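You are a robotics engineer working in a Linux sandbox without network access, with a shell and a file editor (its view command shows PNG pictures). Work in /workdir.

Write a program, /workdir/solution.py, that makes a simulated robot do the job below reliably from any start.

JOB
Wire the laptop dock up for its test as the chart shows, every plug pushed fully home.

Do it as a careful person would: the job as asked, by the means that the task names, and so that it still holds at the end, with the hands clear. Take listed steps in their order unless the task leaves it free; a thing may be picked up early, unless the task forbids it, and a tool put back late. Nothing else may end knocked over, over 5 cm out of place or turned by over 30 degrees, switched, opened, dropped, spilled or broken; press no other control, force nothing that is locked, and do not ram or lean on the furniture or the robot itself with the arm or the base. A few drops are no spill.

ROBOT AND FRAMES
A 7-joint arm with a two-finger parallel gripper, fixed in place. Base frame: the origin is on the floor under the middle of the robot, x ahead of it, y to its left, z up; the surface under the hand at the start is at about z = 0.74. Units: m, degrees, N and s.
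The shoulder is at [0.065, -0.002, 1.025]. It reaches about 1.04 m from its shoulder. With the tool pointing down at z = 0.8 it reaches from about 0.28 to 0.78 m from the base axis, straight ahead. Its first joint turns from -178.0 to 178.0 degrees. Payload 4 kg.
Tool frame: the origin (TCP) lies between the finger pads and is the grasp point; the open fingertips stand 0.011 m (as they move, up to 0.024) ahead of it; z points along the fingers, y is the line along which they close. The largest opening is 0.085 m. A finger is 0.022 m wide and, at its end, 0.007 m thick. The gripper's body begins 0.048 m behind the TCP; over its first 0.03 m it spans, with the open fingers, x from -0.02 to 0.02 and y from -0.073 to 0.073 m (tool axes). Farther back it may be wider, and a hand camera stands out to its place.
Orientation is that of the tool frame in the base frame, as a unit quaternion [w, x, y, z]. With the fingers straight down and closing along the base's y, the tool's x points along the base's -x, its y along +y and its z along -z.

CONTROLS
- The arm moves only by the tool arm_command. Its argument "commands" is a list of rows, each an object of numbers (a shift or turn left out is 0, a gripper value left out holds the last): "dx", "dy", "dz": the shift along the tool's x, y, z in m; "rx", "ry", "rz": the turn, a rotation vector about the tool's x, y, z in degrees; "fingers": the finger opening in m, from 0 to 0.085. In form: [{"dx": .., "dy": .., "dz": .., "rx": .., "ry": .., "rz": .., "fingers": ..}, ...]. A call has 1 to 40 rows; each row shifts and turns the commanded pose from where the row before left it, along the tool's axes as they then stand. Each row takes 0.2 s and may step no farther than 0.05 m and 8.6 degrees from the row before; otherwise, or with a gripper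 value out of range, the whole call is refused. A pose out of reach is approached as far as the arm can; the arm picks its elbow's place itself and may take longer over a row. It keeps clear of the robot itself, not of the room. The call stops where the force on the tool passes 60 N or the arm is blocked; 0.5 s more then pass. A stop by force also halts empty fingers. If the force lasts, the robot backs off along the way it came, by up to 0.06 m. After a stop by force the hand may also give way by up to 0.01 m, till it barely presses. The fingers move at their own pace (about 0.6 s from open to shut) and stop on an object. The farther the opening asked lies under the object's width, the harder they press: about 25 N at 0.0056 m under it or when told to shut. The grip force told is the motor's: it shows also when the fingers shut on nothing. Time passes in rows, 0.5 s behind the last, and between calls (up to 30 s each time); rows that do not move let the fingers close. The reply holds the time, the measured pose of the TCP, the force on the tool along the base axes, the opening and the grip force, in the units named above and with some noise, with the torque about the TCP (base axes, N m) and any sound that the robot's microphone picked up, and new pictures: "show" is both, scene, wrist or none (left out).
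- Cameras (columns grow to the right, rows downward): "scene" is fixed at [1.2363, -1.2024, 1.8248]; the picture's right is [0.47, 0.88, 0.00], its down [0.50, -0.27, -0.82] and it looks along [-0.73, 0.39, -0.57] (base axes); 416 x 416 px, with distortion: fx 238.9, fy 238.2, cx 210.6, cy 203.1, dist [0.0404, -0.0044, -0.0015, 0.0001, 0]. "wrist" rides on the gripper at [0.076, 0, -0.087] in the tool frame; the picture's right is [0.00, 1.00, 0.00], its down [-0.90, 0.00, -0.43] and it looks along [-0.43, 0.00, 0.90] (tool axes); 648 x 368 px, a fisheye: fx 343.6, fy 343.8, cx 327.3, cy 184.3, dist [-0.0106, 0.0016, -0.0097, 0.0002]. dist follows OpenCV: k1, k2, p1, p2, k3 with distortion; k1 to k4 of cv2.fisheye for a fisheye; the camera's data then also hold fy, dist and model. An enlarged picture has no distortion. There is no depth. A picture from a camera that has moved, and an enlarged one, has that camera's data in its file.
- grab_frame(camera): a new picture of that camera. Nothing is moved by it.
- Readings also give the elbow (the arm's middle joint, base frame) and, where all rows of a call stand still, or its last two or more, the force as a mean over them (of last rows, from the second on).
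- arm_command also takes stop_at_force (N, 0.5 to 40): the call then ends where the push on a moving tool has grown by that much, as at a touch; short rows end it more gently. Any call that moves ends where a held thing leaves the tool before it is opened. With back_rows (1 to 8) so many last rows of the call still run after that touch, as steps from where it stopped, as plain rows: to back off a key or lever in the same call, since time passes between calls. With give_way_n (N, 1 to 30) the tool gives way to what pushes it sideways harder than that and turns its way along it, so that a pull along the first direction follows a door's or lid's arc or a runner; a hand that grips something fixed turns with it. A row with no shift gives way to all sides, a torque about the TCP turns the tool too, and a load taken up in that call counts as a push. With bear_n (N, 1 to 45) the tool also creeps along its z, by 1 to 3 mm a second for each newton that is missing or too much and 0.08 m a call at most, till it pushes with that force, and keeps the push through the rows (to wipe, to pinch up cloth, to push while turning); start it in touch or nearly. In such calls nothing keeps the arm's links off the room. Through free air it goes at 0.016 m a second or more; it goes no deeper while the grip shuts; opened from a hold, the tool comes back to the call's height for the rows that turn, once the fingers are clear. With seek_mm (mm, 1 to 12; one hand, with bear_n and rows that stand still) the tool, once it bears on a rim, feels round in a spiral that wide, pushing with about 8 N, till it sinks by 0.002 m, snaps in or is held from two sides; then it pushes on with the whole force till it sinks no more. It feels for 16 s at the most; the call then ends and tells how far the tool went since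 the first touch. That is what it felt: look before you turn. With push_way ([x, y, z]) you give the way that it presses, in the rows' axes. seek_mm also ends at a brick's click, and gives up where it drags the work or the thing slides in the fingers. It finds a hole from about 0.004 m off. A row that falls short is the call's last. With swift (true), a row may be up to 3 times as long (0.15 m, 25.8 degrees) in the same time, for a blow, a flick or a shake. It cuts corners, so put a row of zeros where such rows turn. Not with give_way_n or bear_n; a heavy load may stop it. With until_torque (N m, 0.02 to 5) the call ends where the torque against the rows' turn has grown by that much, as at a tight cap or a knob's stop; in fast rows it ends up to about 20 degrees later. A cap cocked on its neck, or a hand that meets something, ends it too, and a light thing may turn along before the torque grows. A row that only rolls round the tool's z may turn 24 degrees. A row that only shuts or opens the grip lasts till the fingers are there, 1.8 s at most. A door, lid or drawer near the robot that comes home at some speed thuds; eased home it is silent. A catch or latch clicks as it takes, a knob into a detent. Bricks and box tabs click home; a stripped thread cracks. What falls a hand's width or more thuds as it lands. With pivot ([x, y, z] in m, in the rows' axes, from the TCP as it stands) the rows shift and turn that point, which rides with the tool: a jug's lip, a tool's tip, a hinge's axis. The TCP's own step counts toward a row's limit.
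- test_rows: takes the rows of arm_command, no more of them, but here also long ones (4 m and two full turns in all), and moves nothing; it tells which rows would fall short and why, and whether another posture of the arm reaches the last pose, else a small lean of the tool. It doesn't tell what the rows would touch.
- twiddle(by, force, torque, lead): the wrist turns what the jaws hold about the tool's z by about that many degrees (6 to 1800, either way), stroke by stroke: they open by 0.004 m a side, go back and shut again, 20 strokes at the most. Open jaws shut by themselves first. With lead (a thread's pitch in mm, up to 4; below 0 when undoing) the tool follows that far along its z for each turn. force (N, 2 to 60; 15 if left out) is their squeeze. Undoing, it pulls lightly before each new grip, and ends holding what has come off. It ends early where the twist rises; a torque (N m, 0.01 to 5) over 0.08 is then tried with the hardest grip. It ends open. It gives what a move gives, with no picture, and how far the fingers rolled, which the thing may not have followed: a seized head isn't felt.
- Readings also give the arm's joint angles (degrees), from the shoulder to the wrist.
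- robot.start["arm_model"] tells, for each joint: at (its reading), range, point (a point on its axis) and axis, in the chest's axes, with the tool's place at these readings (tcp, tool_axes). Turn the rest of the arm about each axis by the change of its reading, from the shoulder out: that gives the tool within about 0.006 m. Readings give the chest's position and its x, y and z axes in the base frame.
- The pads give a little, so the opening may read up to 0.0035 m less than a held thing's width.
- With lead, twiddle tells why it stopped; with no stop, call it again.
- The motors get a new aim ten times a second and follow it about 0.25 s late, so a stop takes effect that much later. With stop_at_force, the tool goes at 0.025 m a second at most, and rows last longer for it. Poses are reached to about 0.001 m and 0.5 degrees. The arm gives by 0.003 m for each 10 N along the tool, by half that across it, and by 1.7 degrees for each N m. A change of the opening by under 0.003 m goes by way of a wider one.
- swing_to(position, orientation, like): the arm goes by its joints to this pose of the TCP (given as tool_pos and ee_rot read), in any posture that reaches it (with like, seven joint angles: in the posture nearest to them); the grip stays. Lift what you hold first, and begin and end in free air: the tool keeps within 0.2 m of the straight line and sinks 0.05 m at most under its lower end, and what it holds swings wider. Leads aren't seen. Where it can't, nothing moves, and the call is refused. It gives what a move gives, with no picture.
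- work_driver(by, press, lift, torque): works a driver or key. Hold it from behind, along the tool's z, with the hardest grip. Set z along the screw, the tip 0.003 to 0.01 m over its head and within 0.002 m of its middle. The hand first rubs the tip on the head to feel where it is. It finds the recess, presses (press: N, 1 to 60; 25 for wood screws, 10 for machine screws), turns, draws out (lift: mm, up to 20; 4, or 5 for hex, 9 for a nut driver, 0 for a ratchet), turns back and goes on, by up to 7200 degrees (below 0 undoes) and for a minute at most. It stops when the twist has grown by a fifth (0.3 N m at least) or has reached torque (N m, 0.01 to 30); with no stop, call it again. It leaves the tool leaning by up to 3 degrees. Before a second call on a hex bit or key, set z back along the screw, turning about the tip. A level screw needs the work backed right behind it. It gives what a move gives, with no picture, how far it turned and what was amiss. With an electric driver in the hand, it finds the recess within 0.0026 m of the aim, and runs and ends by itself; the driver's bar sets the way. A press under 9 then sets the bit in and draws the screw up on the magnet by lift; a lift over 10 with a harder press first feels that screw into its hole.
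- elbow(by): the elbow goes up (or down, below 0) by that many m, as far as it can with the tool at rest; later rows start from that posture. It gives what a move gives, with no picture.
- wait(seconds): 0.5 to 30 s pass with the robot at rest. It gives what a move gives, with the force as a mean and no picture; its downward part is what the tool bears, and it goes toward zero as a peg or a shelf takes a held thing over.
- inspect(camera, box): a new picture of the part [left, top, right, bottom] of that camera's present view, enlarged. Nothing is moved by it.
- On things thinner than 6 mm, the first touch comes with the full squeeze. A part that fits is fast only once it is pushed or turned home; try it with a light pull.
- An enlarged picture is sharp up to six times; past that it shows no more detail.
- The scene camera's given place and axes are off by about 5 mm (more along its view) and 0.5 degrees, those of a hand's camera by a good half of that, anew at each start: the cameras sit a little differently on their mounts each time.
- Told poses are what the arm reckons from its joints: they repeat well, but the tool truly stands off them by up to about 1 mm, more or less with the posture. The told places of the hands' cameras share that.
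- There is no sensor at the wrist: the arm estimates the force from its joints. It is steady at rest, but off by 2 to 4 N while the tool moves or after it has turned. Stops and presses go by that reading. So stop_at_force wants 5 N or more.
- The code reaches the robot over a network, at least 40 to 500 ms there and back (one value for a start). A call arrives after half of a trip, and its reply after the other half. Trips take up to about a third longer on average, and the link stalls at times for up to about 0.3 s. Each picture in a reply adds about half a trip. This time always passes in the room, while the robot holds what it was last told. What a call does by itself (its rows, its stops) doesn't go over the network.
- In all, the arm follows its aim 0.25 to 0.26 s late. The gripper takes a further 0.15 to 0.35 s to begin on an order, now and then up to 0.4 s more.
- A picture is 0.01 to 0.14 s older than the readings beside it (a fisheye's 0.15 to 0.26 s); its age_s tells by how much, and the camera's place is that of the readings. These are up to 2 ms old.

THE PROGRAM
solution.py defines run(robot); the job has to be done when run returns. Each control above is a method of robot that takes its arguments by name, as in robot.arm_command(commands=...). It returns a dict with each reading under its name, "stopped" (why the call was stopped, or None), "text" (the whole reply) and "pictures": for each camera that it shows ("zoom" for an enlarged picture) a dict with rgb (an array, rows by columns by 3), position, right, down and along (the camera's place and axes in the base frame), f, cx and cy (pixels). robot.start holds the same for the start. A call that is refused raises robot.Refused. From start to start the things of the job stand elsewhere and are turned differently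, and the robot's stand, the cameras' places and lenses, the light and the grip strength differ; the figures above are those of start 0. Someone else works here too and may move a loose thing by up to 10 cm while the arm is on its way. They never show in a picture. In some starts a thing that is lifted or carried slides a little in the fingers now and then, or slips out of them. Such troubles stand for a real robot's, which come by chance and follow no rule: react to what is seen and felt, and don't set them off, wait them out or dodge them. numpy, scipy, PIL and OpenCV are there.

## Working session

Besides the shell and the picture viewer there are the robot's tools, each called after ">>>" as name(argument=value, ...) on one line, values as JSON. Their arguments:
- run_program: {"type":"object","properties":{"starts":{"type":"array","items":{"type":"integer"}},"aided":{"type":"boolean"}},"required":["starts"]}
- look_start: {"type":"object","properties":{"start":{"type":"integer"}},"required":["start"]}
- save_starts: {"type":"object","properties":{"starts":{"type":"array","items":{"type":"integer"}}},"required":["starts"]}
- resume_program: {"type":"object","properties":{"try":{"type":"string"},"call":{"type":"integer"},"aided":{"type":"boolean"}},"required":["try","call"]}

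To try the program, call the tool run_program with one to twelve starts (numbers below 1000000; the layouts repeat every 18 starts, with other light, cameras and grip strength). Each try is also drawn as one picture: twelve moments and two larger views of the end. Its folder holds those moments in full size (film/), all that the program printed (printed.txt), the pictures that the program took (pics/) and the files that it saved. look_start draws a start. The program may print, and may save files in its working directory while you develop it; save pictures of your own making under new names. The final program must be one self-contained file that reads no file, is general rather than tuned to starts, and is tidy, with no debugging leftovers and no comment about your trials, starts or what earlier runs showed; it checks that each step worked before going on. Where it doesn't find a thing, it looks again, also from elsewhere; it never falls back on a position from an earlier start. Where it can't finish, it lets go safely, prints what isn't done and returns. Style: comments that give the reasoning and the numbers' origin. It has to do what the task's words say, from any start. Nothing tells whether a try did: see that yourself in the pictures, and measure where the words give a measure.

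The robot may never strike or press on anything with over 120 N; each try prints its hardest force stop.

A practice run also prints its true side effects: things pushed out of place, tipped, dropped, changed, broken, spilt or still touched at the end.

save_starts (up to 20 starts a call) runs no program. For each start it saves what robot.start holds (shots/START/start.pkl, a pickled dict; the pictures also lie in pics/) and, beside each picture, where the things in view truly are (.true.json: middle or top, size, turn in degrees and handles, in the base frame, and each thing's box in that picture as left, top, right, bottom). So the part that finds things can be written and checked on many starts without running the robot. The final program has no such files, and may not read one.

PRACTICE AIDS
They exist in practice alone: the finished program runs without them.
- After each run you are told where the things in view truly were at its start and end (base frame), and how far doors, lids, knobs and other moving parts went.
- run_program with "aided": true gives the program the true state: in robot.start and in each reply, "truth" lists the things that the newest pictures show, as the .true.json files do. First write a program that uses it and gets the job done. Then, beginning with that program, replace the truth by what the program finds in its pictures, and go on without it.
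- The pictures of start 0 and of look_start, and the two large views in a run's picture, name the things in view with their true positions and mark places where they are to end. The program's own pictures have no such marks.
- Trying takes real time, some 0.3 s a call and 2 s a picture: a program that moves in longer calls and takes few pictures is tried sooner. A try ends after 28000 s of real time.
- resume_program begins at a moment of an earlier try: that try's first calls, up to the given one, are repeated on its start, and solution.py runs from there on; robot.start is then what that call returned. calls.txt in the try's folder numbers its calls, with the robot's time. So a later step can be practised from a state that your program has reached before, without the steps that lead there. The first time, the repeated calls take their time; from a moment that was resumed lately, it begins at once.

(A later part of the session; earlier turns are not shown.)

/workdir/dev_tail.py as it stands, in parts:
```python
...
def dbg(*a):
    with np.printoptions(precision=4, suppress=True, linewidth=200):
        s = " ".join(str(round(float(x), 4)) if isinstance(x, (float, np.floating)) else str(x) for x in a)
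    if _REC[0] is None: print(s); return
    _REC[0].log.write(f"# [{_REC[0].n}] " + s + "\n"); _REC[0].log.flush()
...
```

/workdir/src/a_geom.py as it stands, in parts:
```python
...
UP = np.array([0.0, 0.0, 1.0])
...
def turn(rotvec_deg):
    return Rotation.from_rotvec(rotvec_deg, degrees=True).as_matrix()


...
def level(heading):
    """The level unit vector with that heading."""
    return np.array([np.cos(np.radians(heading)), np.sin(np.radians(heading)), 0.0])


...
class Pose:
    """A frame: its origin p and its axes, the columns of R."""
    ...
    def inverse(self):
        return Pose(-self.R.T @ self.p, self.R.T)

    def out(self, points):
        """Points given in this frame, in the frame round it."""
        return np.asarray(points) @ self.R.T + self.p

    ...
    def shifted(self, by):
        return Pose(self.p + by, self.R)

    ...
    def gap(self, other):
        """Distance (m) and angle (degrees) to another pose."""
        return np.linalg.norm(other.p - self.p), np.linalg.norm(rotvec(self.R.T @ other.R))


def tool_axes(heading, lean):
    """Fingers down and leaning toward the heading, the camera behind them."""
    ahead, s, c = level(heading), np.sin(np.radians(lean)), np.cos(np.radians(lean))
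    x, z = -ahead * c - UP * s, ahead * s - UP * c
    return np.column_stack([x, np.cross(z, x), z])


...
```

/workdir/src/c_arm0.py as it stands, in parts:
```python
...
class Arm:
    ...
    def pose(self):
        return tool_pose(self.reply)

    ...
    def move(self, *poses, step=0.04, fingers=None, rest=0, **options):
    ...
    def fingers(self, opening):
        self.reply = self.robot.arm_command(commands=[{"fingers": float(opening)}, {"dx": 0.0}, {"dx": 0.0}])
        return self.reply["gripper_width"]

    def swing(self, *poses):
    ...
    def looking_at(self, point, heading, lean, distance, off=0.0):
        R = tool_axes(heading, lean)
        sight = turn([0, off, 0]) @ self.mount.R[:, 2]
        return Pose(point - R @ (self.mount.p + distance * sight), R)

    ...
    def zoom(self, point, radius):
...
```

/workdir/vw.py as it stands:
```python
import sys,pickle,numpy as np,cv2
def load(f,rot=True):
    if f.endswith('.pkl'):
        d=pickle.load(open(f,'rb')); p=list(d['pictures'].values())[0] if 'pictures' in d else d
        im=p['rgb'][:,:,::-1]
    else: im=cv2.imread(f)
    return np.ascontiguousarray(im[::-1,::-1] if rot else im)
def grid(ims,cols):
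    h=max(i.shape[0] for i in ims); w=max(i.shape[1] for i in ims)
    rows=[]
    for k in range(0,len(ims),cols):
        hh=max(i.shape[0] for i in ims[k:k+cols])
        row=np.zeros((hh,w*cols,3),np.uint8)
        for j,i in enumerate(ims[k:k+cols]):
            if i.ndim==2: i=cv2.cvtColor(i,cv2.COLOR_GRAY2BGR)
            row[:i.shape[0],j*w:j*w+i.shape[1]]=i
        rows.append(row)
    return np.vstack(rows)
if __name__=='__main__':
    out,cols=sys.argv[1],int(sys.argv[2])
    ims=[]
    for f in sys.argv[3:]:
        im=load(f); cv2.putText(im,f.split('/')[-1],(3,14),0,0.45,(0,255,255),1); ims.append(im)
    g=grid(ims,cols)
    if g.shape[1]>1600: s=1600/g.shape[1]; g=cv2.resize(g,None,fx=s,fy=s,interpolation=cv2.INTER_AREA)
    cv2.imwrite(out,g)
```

>>> run_program(starts=[0,1,2,3,4,5,6,7,8], aided=true)

```text
start 0: the program crashed; ended at 7 s after 10 calls; force stops 0; side effects: none; picture: runs/005_start0/film.png
truly, at the start (base frame, m): yellow network lead middle [0.117, 0.416, 0.743]; yellow network plug middle [0.079, 0.484, 0.746], turned 1.0 degrees; yellow network plug middle [0.154, 0.485, 0.746], turned 1.0 degrees; black video lead middle [0.056, 0.356, 0.736]; black video plug middle [-0.059, 0.484, 0.745], turned -11.0 degrees; black video plug middle [0.213, 0.43, 0.746], turned -12.0 degrees; blue data lead middle [0.419, 0.469, 0.743]; blue data plug middle [0.348, 0.511, 0.745], turned 25.0 degrees; blue data plug middle [0.432, 0.55, 0.745], turned 25.0 degrees; red power lead middle [0.308, 0.383, 0.742]; red power plug middle [0.218, 0.539, 0.745], turned -25.0 degrees; red power plug middle [0.485, 0.417, 0.745], turned -24.0 degrees; blue port board middle [-0.332, 0.447, 0.758], turned 0.0 degrees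; charging board middle [-0.332, 0.531, 0.76], turned 0.0 degrees; pink parts rest middle [-0.38, 0.483, 0.747], turned 0.0 degrees; laptop ram board middle [-0.412, 0.445, 0.756], turned 0.0 degrees
truly, at the end (base frame, m): yellow network lead middle [0.117, 0.416, 0.743]; yellow network plug middle [0.079, 0.484, 0.746], turned 1.0 degrees; yellow network plug middle [0.154, 0.485, 0.746], turned 1.0 degrees; black video lead middle [0.056, 0.356, 0.736]; black video plug middle [-0.059, 0.484, 0.745], turned -11.0 degrees; black video plug middle [0.213, 0.43, 0.746], turned -12.0 degrees; blue data lead middle [0.419, 0.469, 0.743]; blue data plug middle [0.348, 0.511, 0.745], turned 25.0 degrees; blue data plug middle [0.432, 0.55, 0.745], turned 25.0 degrees; red power lead middle [0.308, 0.383, 0.742]; red power plug middle [0.218, 0.539, 0.745], turned -25.0 degrees; blue port board middle [-0.332, 0.447, 0.758], turned 0.0 degrees; charging board middle [-0.332, 0.531, 0.76], turned 0.0 degrees
refused it found no way there; nothing moved
refused it found no way there; nothing moved
refused it found no way there; nothing moved
refused it found no way there; nothing moved
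refused it found no way there; nothing moved
refused it found no way there; nothing moved
refused it found no way there; nothing moved
refused it found no way there; nothing moved
Traceback (most recent call last):
  File "solution.py", line 319, in run
    _run(_REC[0])
    ~~~~^^^^^^^^^
  File "solution.py", line 272, in run
    arm.swing(Pose(sh+0.40*level(b)+0.08*UP, tool_axes(b,15)))
    ~~~~~~~~~^^^^^^^^^^^^^^^^^^^^^^^^^^^^^^^^^^^^^^^^^^^^^^^^^
  File "solution.py", line 236, in swing
    raise Trouble("the arm finds no posture")
<run_path>.Trouble: the arm finds no posture

start 1: the program crashed; ended at 6 s after 3 calls; force stops 0; side effects: none; picture: runs/005_start1/film.png
truly, at the start (base frame, m): yellow network lead middle [0.187, 0.4, 0.743]; yellow network plug middle [0.242, 0.455, 0.746], turned -74.0 degrees; yellow network plug middle [0.263, 0.383, 0.746], turned -74.0 degrees; black video lead middle [0.159, 0.366, 0.742]; black video plug middle [0.142, 0.538, 0.745], turned -47.0 degrees; black video plug middle [0.329, 0.334, 0.745], turned -47.0 degrees; blue data lead middle [0.403, 0.17, 0.743]; blue data plug middle [0.424, 0.25, 0.745], turned -49.0 degrees; blue data plug middle [0.485, 0.179, 0.745], turned -49.0 degrees; red power lead middle [0.336, 0.129, 0.742]; red power plug middle [0.373, 0.305, 0.745], turned -66.0 degrees; red power plug middle [0.491, 0.037, 0.745], turned -66.0 degrees; wiring chart middle [0.559, 0.489, 0.915], turned -46.0 degrees
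truly, at the end (base frame, m): yellow network lead middle [0.187, 0.4, 0.743]; yellow network plug middle [0.242, 0.455, 0.746], turned -74.0 degrees; yellow network plug middle [0.263, 0.383, 0.746], turned -74.0 degrees; black video lead middle [0.159, 0.366, 0.742]; black video plug middle [0.142, 0.538, 0.745], turned -47.0 degrees; black video plug middle [0.329, 0.334, 0.745], turned -47.0 degrees; blue data lead middle [0.403, 0.17, 0.743]; blue data plug middle [0.424, 0.25, 0.745], turned -49.0 degrees; blue data plug middle [0.485, 0.179, 0.745], turned -49.0 degrees; red power lead middle [0.336, 0.129, 0.742]; red power plug middle [0.373, 0.305, 0.745], turned -66.0 degrees; red power plug middle [0.491, 0.037, 0.745], turned -66.0 degrees; wiring chart middle [0.559, 0.489, 0.915], turned -46.0 degrees
refused it found no way there; nothing moved
Traceback (most recent call last):
  File "solution.py", line 319, in run
    _run(_REC[0])
    ~~~~^^^^^^^^^
  File "solution.py", line 283, in run
    arm.swing(p1,p2,p3); arm.look()
    ~~~~~~~~~^^^^^^^^^^
  File "solution.py", line 236, in swing
    raise Trouble("the arm finds no posture")
<run_path>.Trouble: the arm finds no posture

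start 2: the program crashed; ended at 20 s after 5 calls; force stops 0; side effects: none; picture: runs/005_start2/film.png
truly, at the start (base frame, m): yellow network lead middle [0.294, 0.401, 0.743]; yellow network plug middle [0.303, 0.478, 0.746], turned -35.0 degrees; yellow network plug middle [0.364, 0.435, 0.746], turned -35.0 degrees; black video lead middle [0.248, 0.403, 0.742]; black video plug middle [0.409, 0.341, 0.745], turned -58.0 degrees; blue data lead middle [0.507, 0.187, 0.743]; blue data plug middle [0.511, 0.27, 0.745], turned -37.0 degrees; blue data plug middle [0.585, 0.214, 0.745], turned -37.0 degrees; red power lead middle [0.484, 0.099, 0.739]; red power plug middle [0.417, 0.266, 0.745], turned -33.0 degrees; red power plug middle [0.664, 0.108, 0.745], turned -33.0 degrees; blue banded hard disk middle [0.718, -0.049, 0.796], turned -45.0 degrees; red banded hard disk middle [0.747, -0.078, 0.796], turned -45.0 degrees; grooved wall middle [0.698, -0.172, 0.771], turned -45.0 degrees; grooved wall middle [0.654, -0.216, 0.771], turned -45.0 degrees; yellow banded hard disk middle [0.777, -0.108, 0.796], turned -45.0 degrees
truly, at the end (base frame, m): yellow network lead middle [0.294, 0.401, 0.743]; yellow network plug middle [0.303, 0.478, 0.746], turned -35.0 degrees; yellow network plug middle [0.364, 0.435, 0.746], turned -35.0 degrees; black video lead middle [0.248, 0.403, 0.742]; black video plug middle [0.262, 0.575, 0.745], turned -58.0 degrees; black video plug middle [0.409, 0.341, 0.745], turned -58.0 degrees; blue data lead middle [0.507, 0.187, 0.743]; blue data plug middle [0.511, 0.27, 0.745], turned -37.0 degrees; blue data plug middle [0.585, 0.214, 0.745], turned -37.0 degrees; red power lead middle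 [0.484, 0.099, 0.739]; red power plug middle [0.417, 0.266, 0.745], turned -33.0 degrees; red power plug middle [0.664, 0.108, 0.745], turned -33.0 degrees; wiring chart middle [0.626, 0.527, 0.915], turned -47.0 degrees
refused it found no way there; nothing moved
Traceback (most recent call last):
  File "solution.py", line 319, in run
    _run(_REC[0])
    ~~~~^^^^^^^^^
  File "solution.py", line 283, in run
    arm.swing(p1,p2,p3); arm.look()
    ~~~~~~~~~^^^^^^^^^^
  File "solution.py", line 236, in swing
    raise Trouble("the arm finds no posture")
<run_path>.Trouble: the arm finds no posture

start 3: the program ran to its end; ended at 11 s after 9 calls; force stops 0; side effects: none; picture: runs/005_start3/film.png
truly, at the start (base frame, m): yellow network lead middle [0.329, 0.3, 0.747]; yellow network plug middle [0.326, 0.382, 0.746], turned -27.0 degrees; yellow network plug middle [0.407, 0.33, 0.749], turned -43.0 degrees; black video lead middle [0.28, 0.303, 0.742]; black video plug middle [0.224, 0.468, 0.745], turned -32.0 degrees; black video plug middle [0.453, 0.316, 0.745], turned -36.0 degrees; blue data lead middle [0.459, 0.119, 0.746]; blue data plug middle [0.465, 0.201, 0.745], turned -38.0 degrees; blue data plug middle [0.537, 0.146, 0.745], turned -37.0 degrees; red power lead middle [0.51, 0.095, 0.742]; red power plug middle [0.484, 0.274, 0.745], turned -46.0 degrees; wiring chart middle [0.689, 0.464, 0.915], turned -45.0 degrees
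truly, at the end (base frame, m): yellow network lead middle [0.329, 0.3, 0.747]; yellow network plug middle [0.326, 0.382, 0.746], turned -27.0 degrees; yellow network plug middle [0.407, 0.33, 0.749], turned -43.0 degrees; black video lead middle [0.28, 0.303, 0.742]; black video plug middle [0.224, 0.468, 0.745], turned -32.0 degrees; black video plug middle [0.453, 0.316, 0.745], turned -36.0 degrees; blue data lead middle [0.459, 0.119, 0.746]; blue data plug middle [0.465, 0.201, 0.745], turned -38.0 degrees; blue data plug middle [0.537, 0.146, 0.745], turned -37.0 degrees; red power lead middle [0.51, 0.095, 0.742]; red power plug middle [0.484, 0.274, 0.745], turned -46.0 degrees; red power plug middle [0.688, 0.062, 0.745], turned -46.0 degrees; wiring chart middle [0.689, 0.464, 0.915], turned -45.0 degrees
refused it found no way there; nothing moved

start 4: the program ran to its end; ended at 37 s after 11 calls; force stops 0; side effects: none; picture: runs/005_start4/film.png
truly, at the start (base frame, m): yellow network lead middle [0.332, 0.401, 0.743]; yellow network plug middle [0.348, 0.477, 0.746], turned -40.0 degrees; yellow network plug middle [0.405, 0.429, 0.746], turned -40.0 degrees; black video lead middle [0.23, 0.373, 0.742]; black video plug middle [0.253, 0.544, 0.745], turned -61.0 degrees; black video plug middle [0.387, 0.302, 0.745], turned -60.0 degrees; blue data lead middle [0.429, 0.184, 0.743]; blue data plug middle [0.433, 0.267, 0.745], turned -37.0 degrees; blue data plug middle [0.507, 0.211, 0.745], turned -37.0 degrees; red power lead middle [0.391, 0.17, 0.731]; red power plug middle [0.374, 0.347, 0.746], turned -50.0 degrees; red power plug middle [0.564, 0.124, 0.746], turned -48.0 degrees; blue banded hard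 disk middle [0.718, -0.049, 0.796], turned -45.0 degrees; red banded hard disk middle [0.747, -0.078, 0.796], turned -45.0 degrees; grooved wall middle [0.698, -0.172, 0.771], turned -45.0 degrees; yellow banded hard disk middle [0.777, -0.108, 0.796], turned -45.0 degrees
truly, at the end (base frame, m): yellow network lead middle [0.332, 0.401, 0.743]; yellow network plug middle [0.348, 0.477, 0.746], turned -40.0 degrees; yellow network plug middle [0.405, 0.429, 0.746], turned -40.0 degrees; black video lead middle [0.23, 0.373, 0.742]; black video plug middle [0.253, 0.544, 0.745], turned -61.0 degrees; black video plug middle [0.387, 0.302, 0.745], turned -60.0 degrees; blue data lead middle [0.429, 0.184, 0.743]; blue data plug middle [0.433, 0.267, 0.745], turned -37.0 degrees; blue data plug middle [0.507, 0.211, 0.745], turned -37.0 degrees; red power lead middle [0.391, 0.17, 0.731]; red power plug middle [0.374, 0.347, 0.746], turned -50.0 degrees; red power plug middle [0.564, 0.124, 0.746], turned -48.0 degrees; wiring chart middle [0.708, 0.475, 0.915], turned -37.0 degrees
refused it found no way there; nothing moved

start 5: the program ran to its end; ended at 12 s after 8 calls; force stops 0; side effects: none; picture: runs/005_start5/film.png
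truly, at the start (base frame, m): yellow network lead middle [0.124, 0.473, 0.743]; yellow network plug middle [0.087, 0.541, 0.746], turned -1.0 degrees; yellow network plug middle [0.162, 0.541, 0.746], turned -1.0 degrees; black video lead middle [0.032, 0.378, 0.742]; black video plug middle [-0.074, 0.515, 0.745], turned -15.0 degrees; black video plug middle [0.193, 0.441, 0.745], turned -15.0 degrees; blue data lead middle [0.291, 0.38, 0.746]; blue data plug middle [0.257, 0.456, 0.746], turned -10.0 degrees; blue data plug middle [0.349, 0.439, 0.746], turned -9.0 degrees; red power lead middle [0.369, 0.407, 0.742]; red power plug middle [0.238, 0.531, 0.745], turned -8.0 degrees; red power plug middle [0.528, 0.491, 0.745], turned -8.0 degrees; wiring chart middle [0.173, 0.783, 0.915], turned -6.0 degrees
truly, at the end (base frame, m): yellow network lead middle [0.124, 0.473, 0.743]; yellow network plug middle [0.087, 0.541, 0.746], turned -1.0 degrees; yellow network plug middle [0.162, 0.541, 0.746], turned -1.0 degrees; black video lead middle [0.032, 0.378, 0.742]; black video plug middle [-0.074, 0.515, 0.745], turned -15.0 degrees; black video plug middle [0.193, 0.441, 0.745], turned -15.0 degrees; blue data lead middle [0.291, 0.38, 0.746]; blue data plug middle [0.257, 0.456, 0.746], turned -10.0 degrees; blue data plug middle [0.349, 0.439, 0.746], turned -9.0 degrees; red power lead middle [0.369, 0.407, 0.742]; red power plug middle [0.238, 0.531, 0.745], turned -8.0 degrees; red power plug middle [0.528, 0.491, 0.745], turned -8.0 degrees; wiring chart middle [0.173, 0.783, 0.915], turned -6.0 degrees

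start 6: the program ran to its end; ended at 20 s after 13 calls; force stops 0; side effects: none; picture: runs/005_start6/film.png
truly, at the start (base frame, m): yellow network lead middle [0.373, 0.429, 0.743]; yellow network plug middle [0.397, 0.503, 0.746], turned -47.0 degrees; yellow network plug middle [0.448, 0.448, 0.746], turned -47.0 degrees; black video lead middle [0.314, 0.426, 0.742]; black video plug middle [0.278, 0.595, 0.745], turned -41.0 degrees; black video plug middle [0.486, 0.413, 0.745], turned -41.0 degrees; blue data lead middle [0.549, 0.266, 0.743]; blue data plug middle [0.56, 0.348, 0.745], turned -41.0 degrees; blue data plug middle [0.629, 0.287, 0.745], turned -41.0 degrees; red power lead middle [0.501, 0.147, 0.738]; red power plug middle [0.409, 0.302, 0.745], turned -24.0 degrees; red power plug middle [0.676, 0.183, 0.745], turned -24.0 degrees; blue port board middle [0.046, 0.728, 0.758], turned -45.0 degrees; charging board middle [0.105, 0.787, 0.76], turned -45.0 degrees; laptop ram board middle [-0.012, 0.783, 0.756], turned -45.0 degrees; pink parts rest middle [0.037, 0.787, 0.747], turned -45.0 degrees
truly, at the end (base frame, m): yellow network lead middle [0.373, 0.429, 0.743]; yellow network plug middle [0.397, 0.503, 0.746], turned -47.0 degrees; yellow network plug middle [0.448, 0.448, 0.746], turned -47.0 degrees; black video lead middle [0.314, 0.426, 0.742]; black video plug middle [0.278, 0.595, 0.745], turned -41.0 degrees; black video plug middle [0.486, 0.413, 0.745], turned -41.0 degrees; blue data lead middle [0.549, 0.266, 0.743]; blue data plug middle [0.56, 0.348, 0.745], turned -41.0 degrees; blue data plug middle [0.629, 0.287, 0.745], turned -41.0 degrees; red power lead middle [0.501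, 0.147, 0.738]; red power plug middle [0.409, 0.302, 0.745], turned -24.0 degrees; red power plug middle [0.676, 0.183, 0.745], turned -24.0 degrees; wiring chart middle [0.712, 0.568, 0.915], turned -49.0 degrees
refused it found no way there; nothing moved

start 7: the program ran to its end; ended at 25 s after 10 calls; force stops 0; side effects: none; picture: runs/005_start7/film.png
truly, at the start (base frame, m): yellow network lead middle [0.368, 0.337, 0.743]; yellow network plug middle [0.367, 0.415, 0.746], turned -28.0 degrees; yellow network plug middle [0.434, 0.38, 0.746], turned -28.0 degrees; black video lead middle [0.27, 0.358, 0.742]; black video plug middle [0.284, 0.53, 0.745], turned -58.0 degrees; black video plug middle [0.431, 0.295, 0.745], turned -58.0 degrees; blue data lead middle [0.535, 0.156, 0.743]; blue data plug middle [0.534, 0.238, 0.745], turned -33.0 degrees; blue data plug middle [0.612, 0.187, 0.745], turned -33.0 degrees; red power lead middle [0.543, 0.131, 0.742]; red power plug middle [0.534, 0.311, 0.745], turned -52.0 degrees; red power plug middle [0.716, 0.082, 0.745], turned -52.0 degrees; blue banded hard disk middle [0.753, -0.084, 0.796], turned -45.0 degrees; grooved wall middle [0.689, -0.251, 0.771], turned -45.0 degrees; red banded hard disk middle [0.783, -0.114, 0.796], turned -45.0 degrees; grooved wall middle [0.733, -0.207, 0.771], turned -45.0 degrees
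truly, at the end (base frame, m): yellow network lead middle [0.368, 0.337, 0.743]; yellow network plug middle [0.367, 0.415, 0.746], turned -28.0 degrees; yellow network plug middle [0.434, 0.38, 0.746], turned -28.0 degrees; black video lead middle [0.27, 0.358, 0.742]; black video plug middle [0.284, 0.53, 0.745], turned -58.0 degrees; black video plug middle [0.431, 0.295, 0.745], turned -58.0 degrees; blue data lead middle [0.535, 0.156, 0.743]; blue data plug middle [0.534, 0.238, 0.745], turned -33.0 degrees; blue data plug middle [0.612, 0.187, 0.745], turned -33.0 degrees; red power lead middle [0.543, 0.131, 0.742]; red power plug middle [0.534, 0.311, 0.745], turned -52.0 degrees; red power plug middle [0.716, 0.082, 0.745], turned -52.0 degrees; wiring chart middle [0.665, 0.503, 0.915], turned -47.0 degrees

start 8: the program ran to its end; ended at 37 s after 8 calls; force stops 0; side effects: none; picture: runs/005_start8/film.png
truly, at the start (base frame, m): yellow network lead middle [0.44, 0.321, 0.743]; yellow network plug middle [0.443, 0.399, 0.746], turned -31.0 degrees; yellow network plug middle [0.508, 0.36, 0.746], turned -31.0 degrees; black video lead middle [0.375, 0.346, 0.742]; black video plug middle [0.334, 0.514, 0.745], turned -40.0 degrees; black video plug middle [0.548, 0.337, 0.745], turned -40.0 degrees; blue data lead middle [0.614, 0.194, 0.743]; blue data plug middle [0.627, 0.276, 0.745], turned -44.0 degrees; blue data plug middle [0.695, 0.211, 0.745], turned -44.0 degrees; red power lead middle [0.551, 0.108, 0.74]; red power plug middle [0.564, 0.287, 0.745], turned -59.0 degrees; red power plug middle [0.716, 0.037, 0.745], turned -59.0 degrees
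truly, at the end (base frame, m): yellow network lead middle [0.44, 0.321, 0.743]; yellow network plug middle [0.443, 0.399, 0.746], turned -31.0 degrees; yellow network plug middle [0.508, 0.36, 0.746], turned -31.0 degrees; black video lead middle [0.375, 0.346, 0.742]; black video plug middle [0.334, 0.514, 0.745], turned -40.0 degrees; black video plug middle [0.548, 0.337, 0.745], turned -40.0 degrees; blue data lead middle [0.614, 0.194, 0.743]; blue data plug middle [0.627, 0.276, 0.745], turned -44.0 degrees; blue data plug middle [0.695, 0.211, 0.745], turned -44.0 degrees; red power lead middle [0.551, 0.108, 0.74]; red power plug middle [0.564, 0.287, 0.745], turned -59.0 degrees; red power plug middle [0.716, 0.037, 0.745], turned -59.0 degrees; wiring chart middle [0.731, 0.554, 0.915], turned -45.0 degrees
```

```bash
cd /workdir; ls runs; grep -H "row \|real sec\|REF" runs/*/log.txt
```

```text
002_start1
003_start0
004_start0
005_start0
005_start1
005_start2
005_start3
005_start4
005_start5
005_start6
005_start7
005_start8
runs/005_start0/log.txt:-- swing_to REFUSED it found no way there; nothing moved
runs/005_start0/log.txt:-- swing_to REFUSED it found no way there; nothing moved
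runs/005_start0/log.txt:-- swing_to REFUSED it found no way there; nothing moved
runs/005_start0/log.txt:-- swing_to REFUSED it found no way there; nothing moved
runs/005_start0/log.txt:-- swing_to REFUSED it found no way there; nothing moved
runs/005_start0/log.txt:-- swing_to REFUSED it found no way there; nothing moved
runs/005_start0/log.txt:-- swing_to REFUSED it found no way there; nothing moved
runs/005_start0/log.txt:-- swing_to REFUSED it found no way there; nothing moved
runs/005_start0/log.txt:# [2] real seconds 14.2888 cpu 0.5916
runs/005_start1/log.txt:-- swing_to REFUSED it found no way there; nothing moved
runs/005_start1/log.txt:# [2] row 47.6496 [0.3938 0.3682 0.78  ]
runs/005_start1/log.txt:# [2] real seconds 7.1232 cpu 0.5278
runs/005_start2/log.txt:-- swing_to REFUSED it found no way there; nothing moved
runs/005_start2/log.txt:# [4] row 39.7141 [0.8917 0.8015 0.78  ]
runs/005_start2/log.txt:# [4] real seconds 17.7407 cpu 0.8381
runs/005_start3/log.txt:-- swing_to REFUSED it found no way there; nothing moved
runs/005_start3/log.txt:# [2] row 46.6932 [0.4952 0.3349 0.78  ]
runs/005_start3/log.txt:# [8] real seconds 17.0597 cpu 0.6281
runs/005_start4/log.txt:-- swing_to REFUSED it found no way there; nothing moved
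runs/005_start4/log.txt:# [4] row 47.0754 [0.4928 0.3893 0.78  ]
runs/005_start4/log.txt:# [10] real seconds 33.3433 cpu 0.6536
runs/005_start5/log.txt:# [2] row 93.1563 [0.2251 0.5851 0.78  ]
runs/005_start5/log.txt:# [8] real seconds 16.3959 cpu 0.7298
runs/005_start6/log.txt:-- swing_to REFUSED it found no way there; nothing moved
runs/005_start6/log.txt:# [6] row 47.9761 [0.5305 0.4296 0.78  ]
runs/005_start6/log.txt:# [12] real seconds 25.804 cpu 0.7987
runs/005_start7/log.txt:# [4] row 45.9236 [0.5228 0.3556 0.78  ]
runs/005_start7/log.txt:# [10] real seconds 23.7771 cpu 0.7512
runs/005_start8/log.txt:# [2] row 47.5528 [0.5962 0.3558 0.78  ]
runs/005_start8/log.txt:# [8] real seconds 33.9854 cpu 0.719
```

```bash
cd /workdir; for s in 0 1 2 8; do cut -c1-330 runs/005_start$s/log.txt | sed 's/contact_force.*finger_force//' | uniq; done; python3 vw.py v/a.png 2 runs/005_start{0,1,2,4,6,7}/c002.pkl  runs/005_start{2,6}/c004.pkl
```

```text
1 swing_to rows=0 {} :: time_s: 6.5; tool_pos: [-0.1305, 0.3469, 1.1045]; ee_rot: [-0.064, 0.855, -0.502, -0.113]; : 0.0; joint angles: [53.3, 32.8, -105.1, 95.6, 41.1, 81.8, 139.7]
2 grab_frame rows=0 {'camera': 'wrist'} :: taken
# [2] [array([0.0389, 0.6008, 0.8   ]), array([0.2234, 1.2144, 0.8   ])] []
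-- swing_to REFUSED it found no way there; nothing moved
# [2] real seconds 14.2888 cpu 0.5916
-- swing_to REFUSED it found no way there; nothing moved
1 swing_to rows=0 {} :: time_s: 5.6; tool_pos: [0.2195, 0.3669, 1.1044]; ee_rot: [0.11, -0.55, 0.825, 0.071]; : 0.1; joint angles: [2.0, 32.7, -104.1, 95.0, 41.3, 81.8, 140.4]
2 grab_frame rows=0 {'camera': 'wrist'} :: taken
# [2] [array([0.2879, 0.5053, 0.8   ])] [array([0.6286, 0.1947, 0.8   ]), array([1.0889, 0.4543, 0.8   ])]
# [2] row 47.6496 [0.3938 0.3682 0.78  ]
# [2] real seconds 7.1232 cpu 0.5278
1 swing_to rows=0 {} :: time_s: 4.0; tool_pos: [0.4613, -0.0241, 1.105]; ee_rot: [0.131, 0.022, 0.991, -0.002]; : 0.1; joint angles: [68.5, 29.8, 111.7, 97.9, -37.7, 82.3, -138.0]
2 grab_frame rows=0 {'camera': 'wrist'} :: taken
# [2] [] [array([0.6901, 0.1969, 0.8   ]), array([1.054 , 0.7768, 0.8   ])]
-- swing_to REFUSED it found no way there; nothing moved
3 swing_to rows=0 {} :: time_s: 19.3; tool_pos: [0.3798, 0.2368, 1.105]; ee_rot: [0.123, -0.316, 0.94, 0.04]; : 0.1; joint angles: [-28.0, 33.2, -104.8, 95.1, 41.7, 82.4, 139.7]
4 grab_frame rows=0 {'camera': 'wrist'} :: taken
# [4] [array([0.3945, 0.5309, 0.8   ]), array([0.8076, 0.9497, 0.8   ])] [array([0.6901, 0.1969, 0.8   ]), array([1.054 , 0.7768, 0.8   ]), array([0.7167, 0.2275, 0.8   ]), array([1.0972, 0.601 , 0.8   ])]
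# [4] row 39.7141 [0.8917 0.8015 0.78  ]
# [4] real seconds 17.7407 cpu 0.8381
1 swing_to rows=0 {} :: time_s: 14.8; tool_pos: [0.4382, 0.1168, 1.1051]; ee_rot: [0.128, -0.154, 0.979, 0.021]; : 0.1; joint angles: [90.3, 29.7, 113.1, 98.6, -37.3, 82.6, -137.7]
2 grab_frame rows=0 {'camera': 'wrist'} :: taken
# [2] [array([0.4942, 0.4898, 0.8   ])] [array([0.8247, 0.1875, 0.8   ])]
# [2] row 47.5528 [0.5962 0.3558 0.78  ]
3 swing_to rows=0 {} :: time_s: 30.8; tool_pos: [0.4756, 0.2239, 1.0068]; ee_rot: [0.119, -0.4, 0.907, 0.052]; : 0.0; joint angles: [-23.0, 53.6, -99.9, 96.8, 60.2, 81.0, 148.9]
4 grab_frame rows=0 {'camera': 'wrist'} :: taken
5 arm_command rows=4 {} :: time_s: 33.1; tool_pos: [0.5368, 0.2915, 1.0883]; ee_rot: [0.349, -0.373, 0.846, 0.152]; : 0.1; joint angles: [-29.7, 54.0, -106.6, 104.0, 78.7, 58.4, 139.3]; joints allow a turn about the tool's z
6 inspect rows=0 {'camera': 'wrist', 'box': [144, 0, 510, 366]} :: 1.40 times; it has an f, cx and cy of its own
7 arm_command rows=6 {} :: time_s: 35.9; tool_pos: [0.5082, 0.2604, 0.8915]; ee_rot: [0.279, -0.383, 0.872, 0.123]; : 0.1; joint angles: [-26.6, 64.6, -88.6, 120.0, 97.9, 52.8, 123.8]; joints allow a turn about the tool's z o
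8 grab_frame rows=0 {'camera': 'wrist'} :: taken
# [8] real seconds 33.9854 cpu 0.719
```

View /workdir/v/a.png

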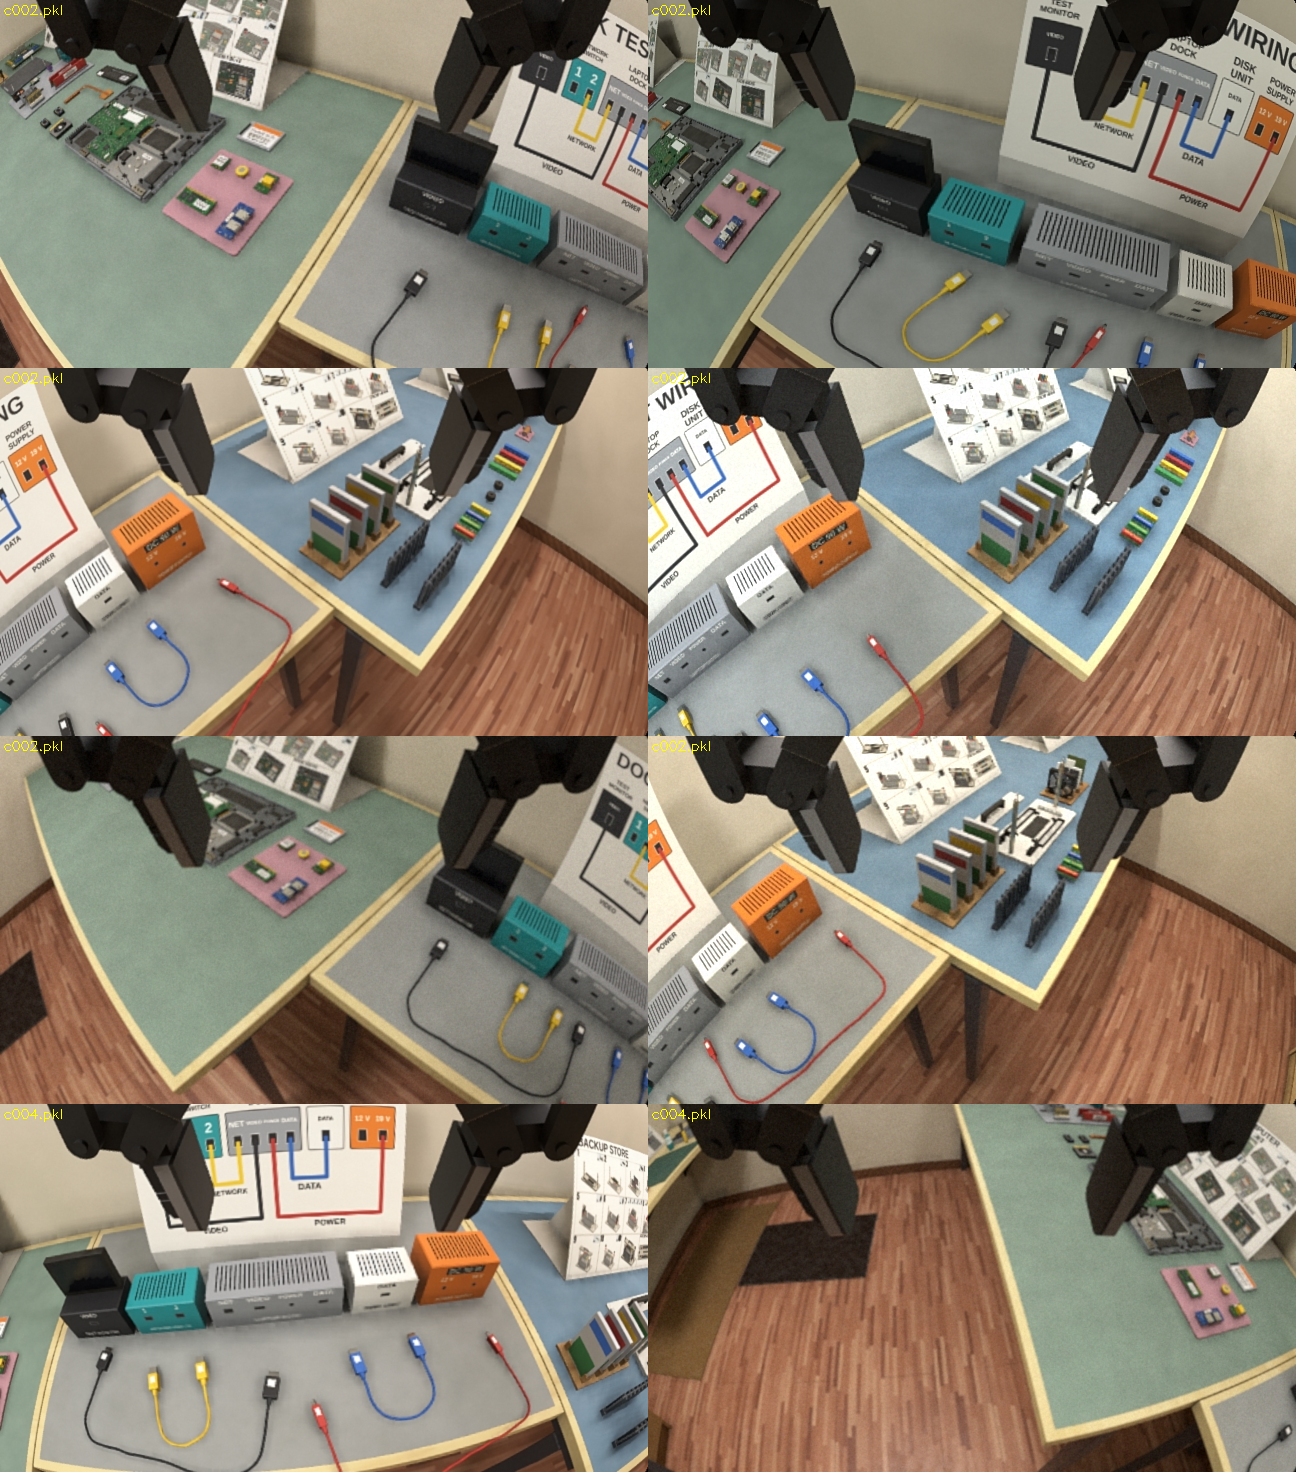

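```bash
cd /workdir; cat > exp2.py <<'E'
def plug_in(arm, P, h, S, width, tipl, bodyl, lean=16):
    # P centre of the whole plug
    f=level(h); front=np.array(P)+f*((tipl+bodyl+0.009)/2-tipl)
    g=front-f*(bodyl/2+0.001); g[2]=0.745
    R=tool_axes(h,lean); s,c=np.sin(np.radians(lean)),np.cos(np.radians(lean))
    z=0.74+0.0243*c+0.011*s+0.001
    p=g-R[:,2]*(z-g[2])/c
    G=Pose(p,R)
    arm.move(G.shifted(0.1*UP),fingers=width+0.016)
    arm.move(G.shifted(0.03*UP)); arm.zoom(g,0.035)
    arm.move(G.shifted(0.004*UP),rest=3)
    arm.move(G.shifted(-0.005*UP),step=0.0007,stop_at_force=6)
    dbg('touch',arm.pose.p-G.p, arm.reply['stopped'])
    arm.reply=arm.robot.wait(seconds=0.5)
    arm.move(G,rest=2); dbg('err',arm.pose.p-G.p,arm.pose.gap(G))
    arm.move(G,rest=2); dbg('err',arm.pose.p-G.p,arm.pose.gap(G))
    arm.move(G,rest=2); dbg('err',arm.pose.p-G.p,arm.pose.gap(G))
    arm.fingers(0)
    arm.zoom(g,0.025)
    plug=Pose(front,np.column_stack([f,np.cross(UP,f),UP]))
    held=arm.pose.inverse()*plug
    arm.move(G.shifted(0.045*UP),step=0.01)
    arm.zoom((arm.pose*held).out([-0.014,0,0]),0.025)
    sock=Pose(S,np.column_stack([level(90),level(180),UP]))
    home=sock*held.inverse()
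    pre=home.shifted(-level(90)*(tipl+0.025))
    arm.move(pre,step=0.015,rest=2); dbg('err',arm.pose.p-pre.p,arm.pose.gap(pre))
    arm.zoom((arm.pose*held).out([0.005,0,0]),0.03)
    pre=home.shifted(-level(90)*(tipl+0.004))
    for k in range(3):
        arm.move(pre,step=0.005,rest=1); dbg('err',arm.pose.p-pre.p,arm.pose.gap(pre))
    arm.zoom((arm.pose*held).out([0.0,0,0]),0.025)
    for k in range(12):
        r=arm.move(arm.pose.shifted(level(90)*0.002),step=0.001,rest=3)
        dbg('push',arm.pose.p-home.p,r['contact_force'])
        if r['contact_force'][1]<-25: break
    arm.zoom((arm.pose*held).out([0.0,0,0]),0.025)
    arm.move(arm.pose.shifted(-level(90)*0.003),step=0.001,rest=3)
    arm.fingers(width+0.014)
    arm.move(arm.pose.shifted(-arm.pose.R[:,2]*0.05),step=0.01)
    arm.zoom(np.array(S),0.03)
    arm.move(arm.looking_at(np.array(S),90,-15,0.22,0)); arm.zoom(np.array(S),0.03)
    r=arm.robot.grab_frame(camera='wrist')
    return r['truth']
def run(robot):
    arm=Arm(robot)
    arm.swing(Pose([0.1,0.45,1.0],tool_axes(90,16)),Pose([0.08,0.48,0.77],tool_axes(90,16)),Pose([0.15,0.58,0.8],tool_axes(90,16)))
    t=plug_in(arm,[0.079,0.484,0.7465],91,[0.072,0.591,0.78],0.015,0.013,0.026)
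    t=[x for x in t if x['name']=='yellow network plug']; dbg(t)
    x=min(t,key=lambda x:x['centre'][2])
    t=plug_in(arm,x['centre'],x['yaw']+90,[0.147,0.591,0.78],0.015,0.013,0.026)
    t=[x for x in t if x['name']=='yellow network plug']; dbg(t)
E
cat src/a_geom.py src/c_arm0.py exp2.py dev_tail.py > solution.py
cat > lg.sh <<'E'
#!/bin/bash
# compact log
sed -e 's/ee_rot: [^;]*; //; s/wrist_torque: [^;]*; //; s/joint angles: [^;]*//; s/; joints allow a turn[^;]*//; s/arm_command //; s/contact_force/F/; s/gripper_width/w/; s/finger_force/ff/; s/tool_pos: //; s/time_s/t/; s/; it has an f.*//' "$1/log.txt" | cut -c1-${2:-260}
E
chmod +x lg.sh
```

```text
(no output)
```

>>> run_program(starts=[0], aided=true)

```text
start 0: the program ran to its end; ended at 108 s after 79 calls; force stops 0; side effects: none; picture: runs/006_start0/film.png
truly, at the start (base frame, m): yellow network lead middle [0.117, 0.416, 0.743]; yellow network plug middle [0.079, 0.484, 0.746], turned 1.0 degrees; yellow network plug middle [0.154, 0.485, 0.746], turned 1.0 degrees; black video lead middle [0.056, 0.356, 0.736]; black video plug middle [-0.059, 0.484, 0.745], turned -11.0 degrees; black video plug middle [0.213, 0.43, 0.746], turned -12.0 degrees; blue data lead middle [0.419, 0.469, 0.743]; blue data plug middle [0.348, 0.511, 0.745], turned 25.0 degrees; blue data plug middle [0.432, 0.55, 0.745], turned 25.0 degrees; red power lead middle [0.308, 0.383, 0.742]; red power plug middle [0.218, 0.539, 0.745], turned -25.0 degrees; red power plug middle [0.485, 0.417, 0.745], turned -24.0 degrees; blue port board middle [-0.332, 0.447, 0.758], turned 0.0 degrees; charging board middle [-0.332, 0.531, 0.76], turned 0.0 degrees; pink parts rest middle [-0.38, 0.483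, 0.747], turned 0.0 degrees; laptop ram board middle [-0.412, 0.445, 0.756], turned 0.0 degrees
truly, at the end (base frame, m): yellow network lead middle [0.109, 0.512, 0.773]; yellow network plug middle [0.071, 0.58, 0.782], turned 0.0 degrees; yellow network plug middle [0.146, 0.58, 0.781], turned 0.0 degrees; black video lead middle [0.056, 0.356, 0.736]; black video plug middle [-0.059, 0.484, 0.745], turned -11.0 degrees; black video plug middle [0.213, 0.43, 0.746], turned -12.0 degrees; blue data lead middle [0.419, 0.469, 0.743]; blue data plug middle [0.348, 0.511, 0.745], turned 25.0 degrees; blue data plug middle [0.432, 0.55, 0.745], turned 25.0 degrees; red power lead middle [0.308, 0.383, 0.742]; red power plug middle [0.218, 0.539, 0.745], turned -25.0 degrees; red power plug middle [0.485, 0.417, 0.745], turned -24.0 degrees; wiring chart middle [0.177, 0.779, 0.915], turned 2.0 degrees
```

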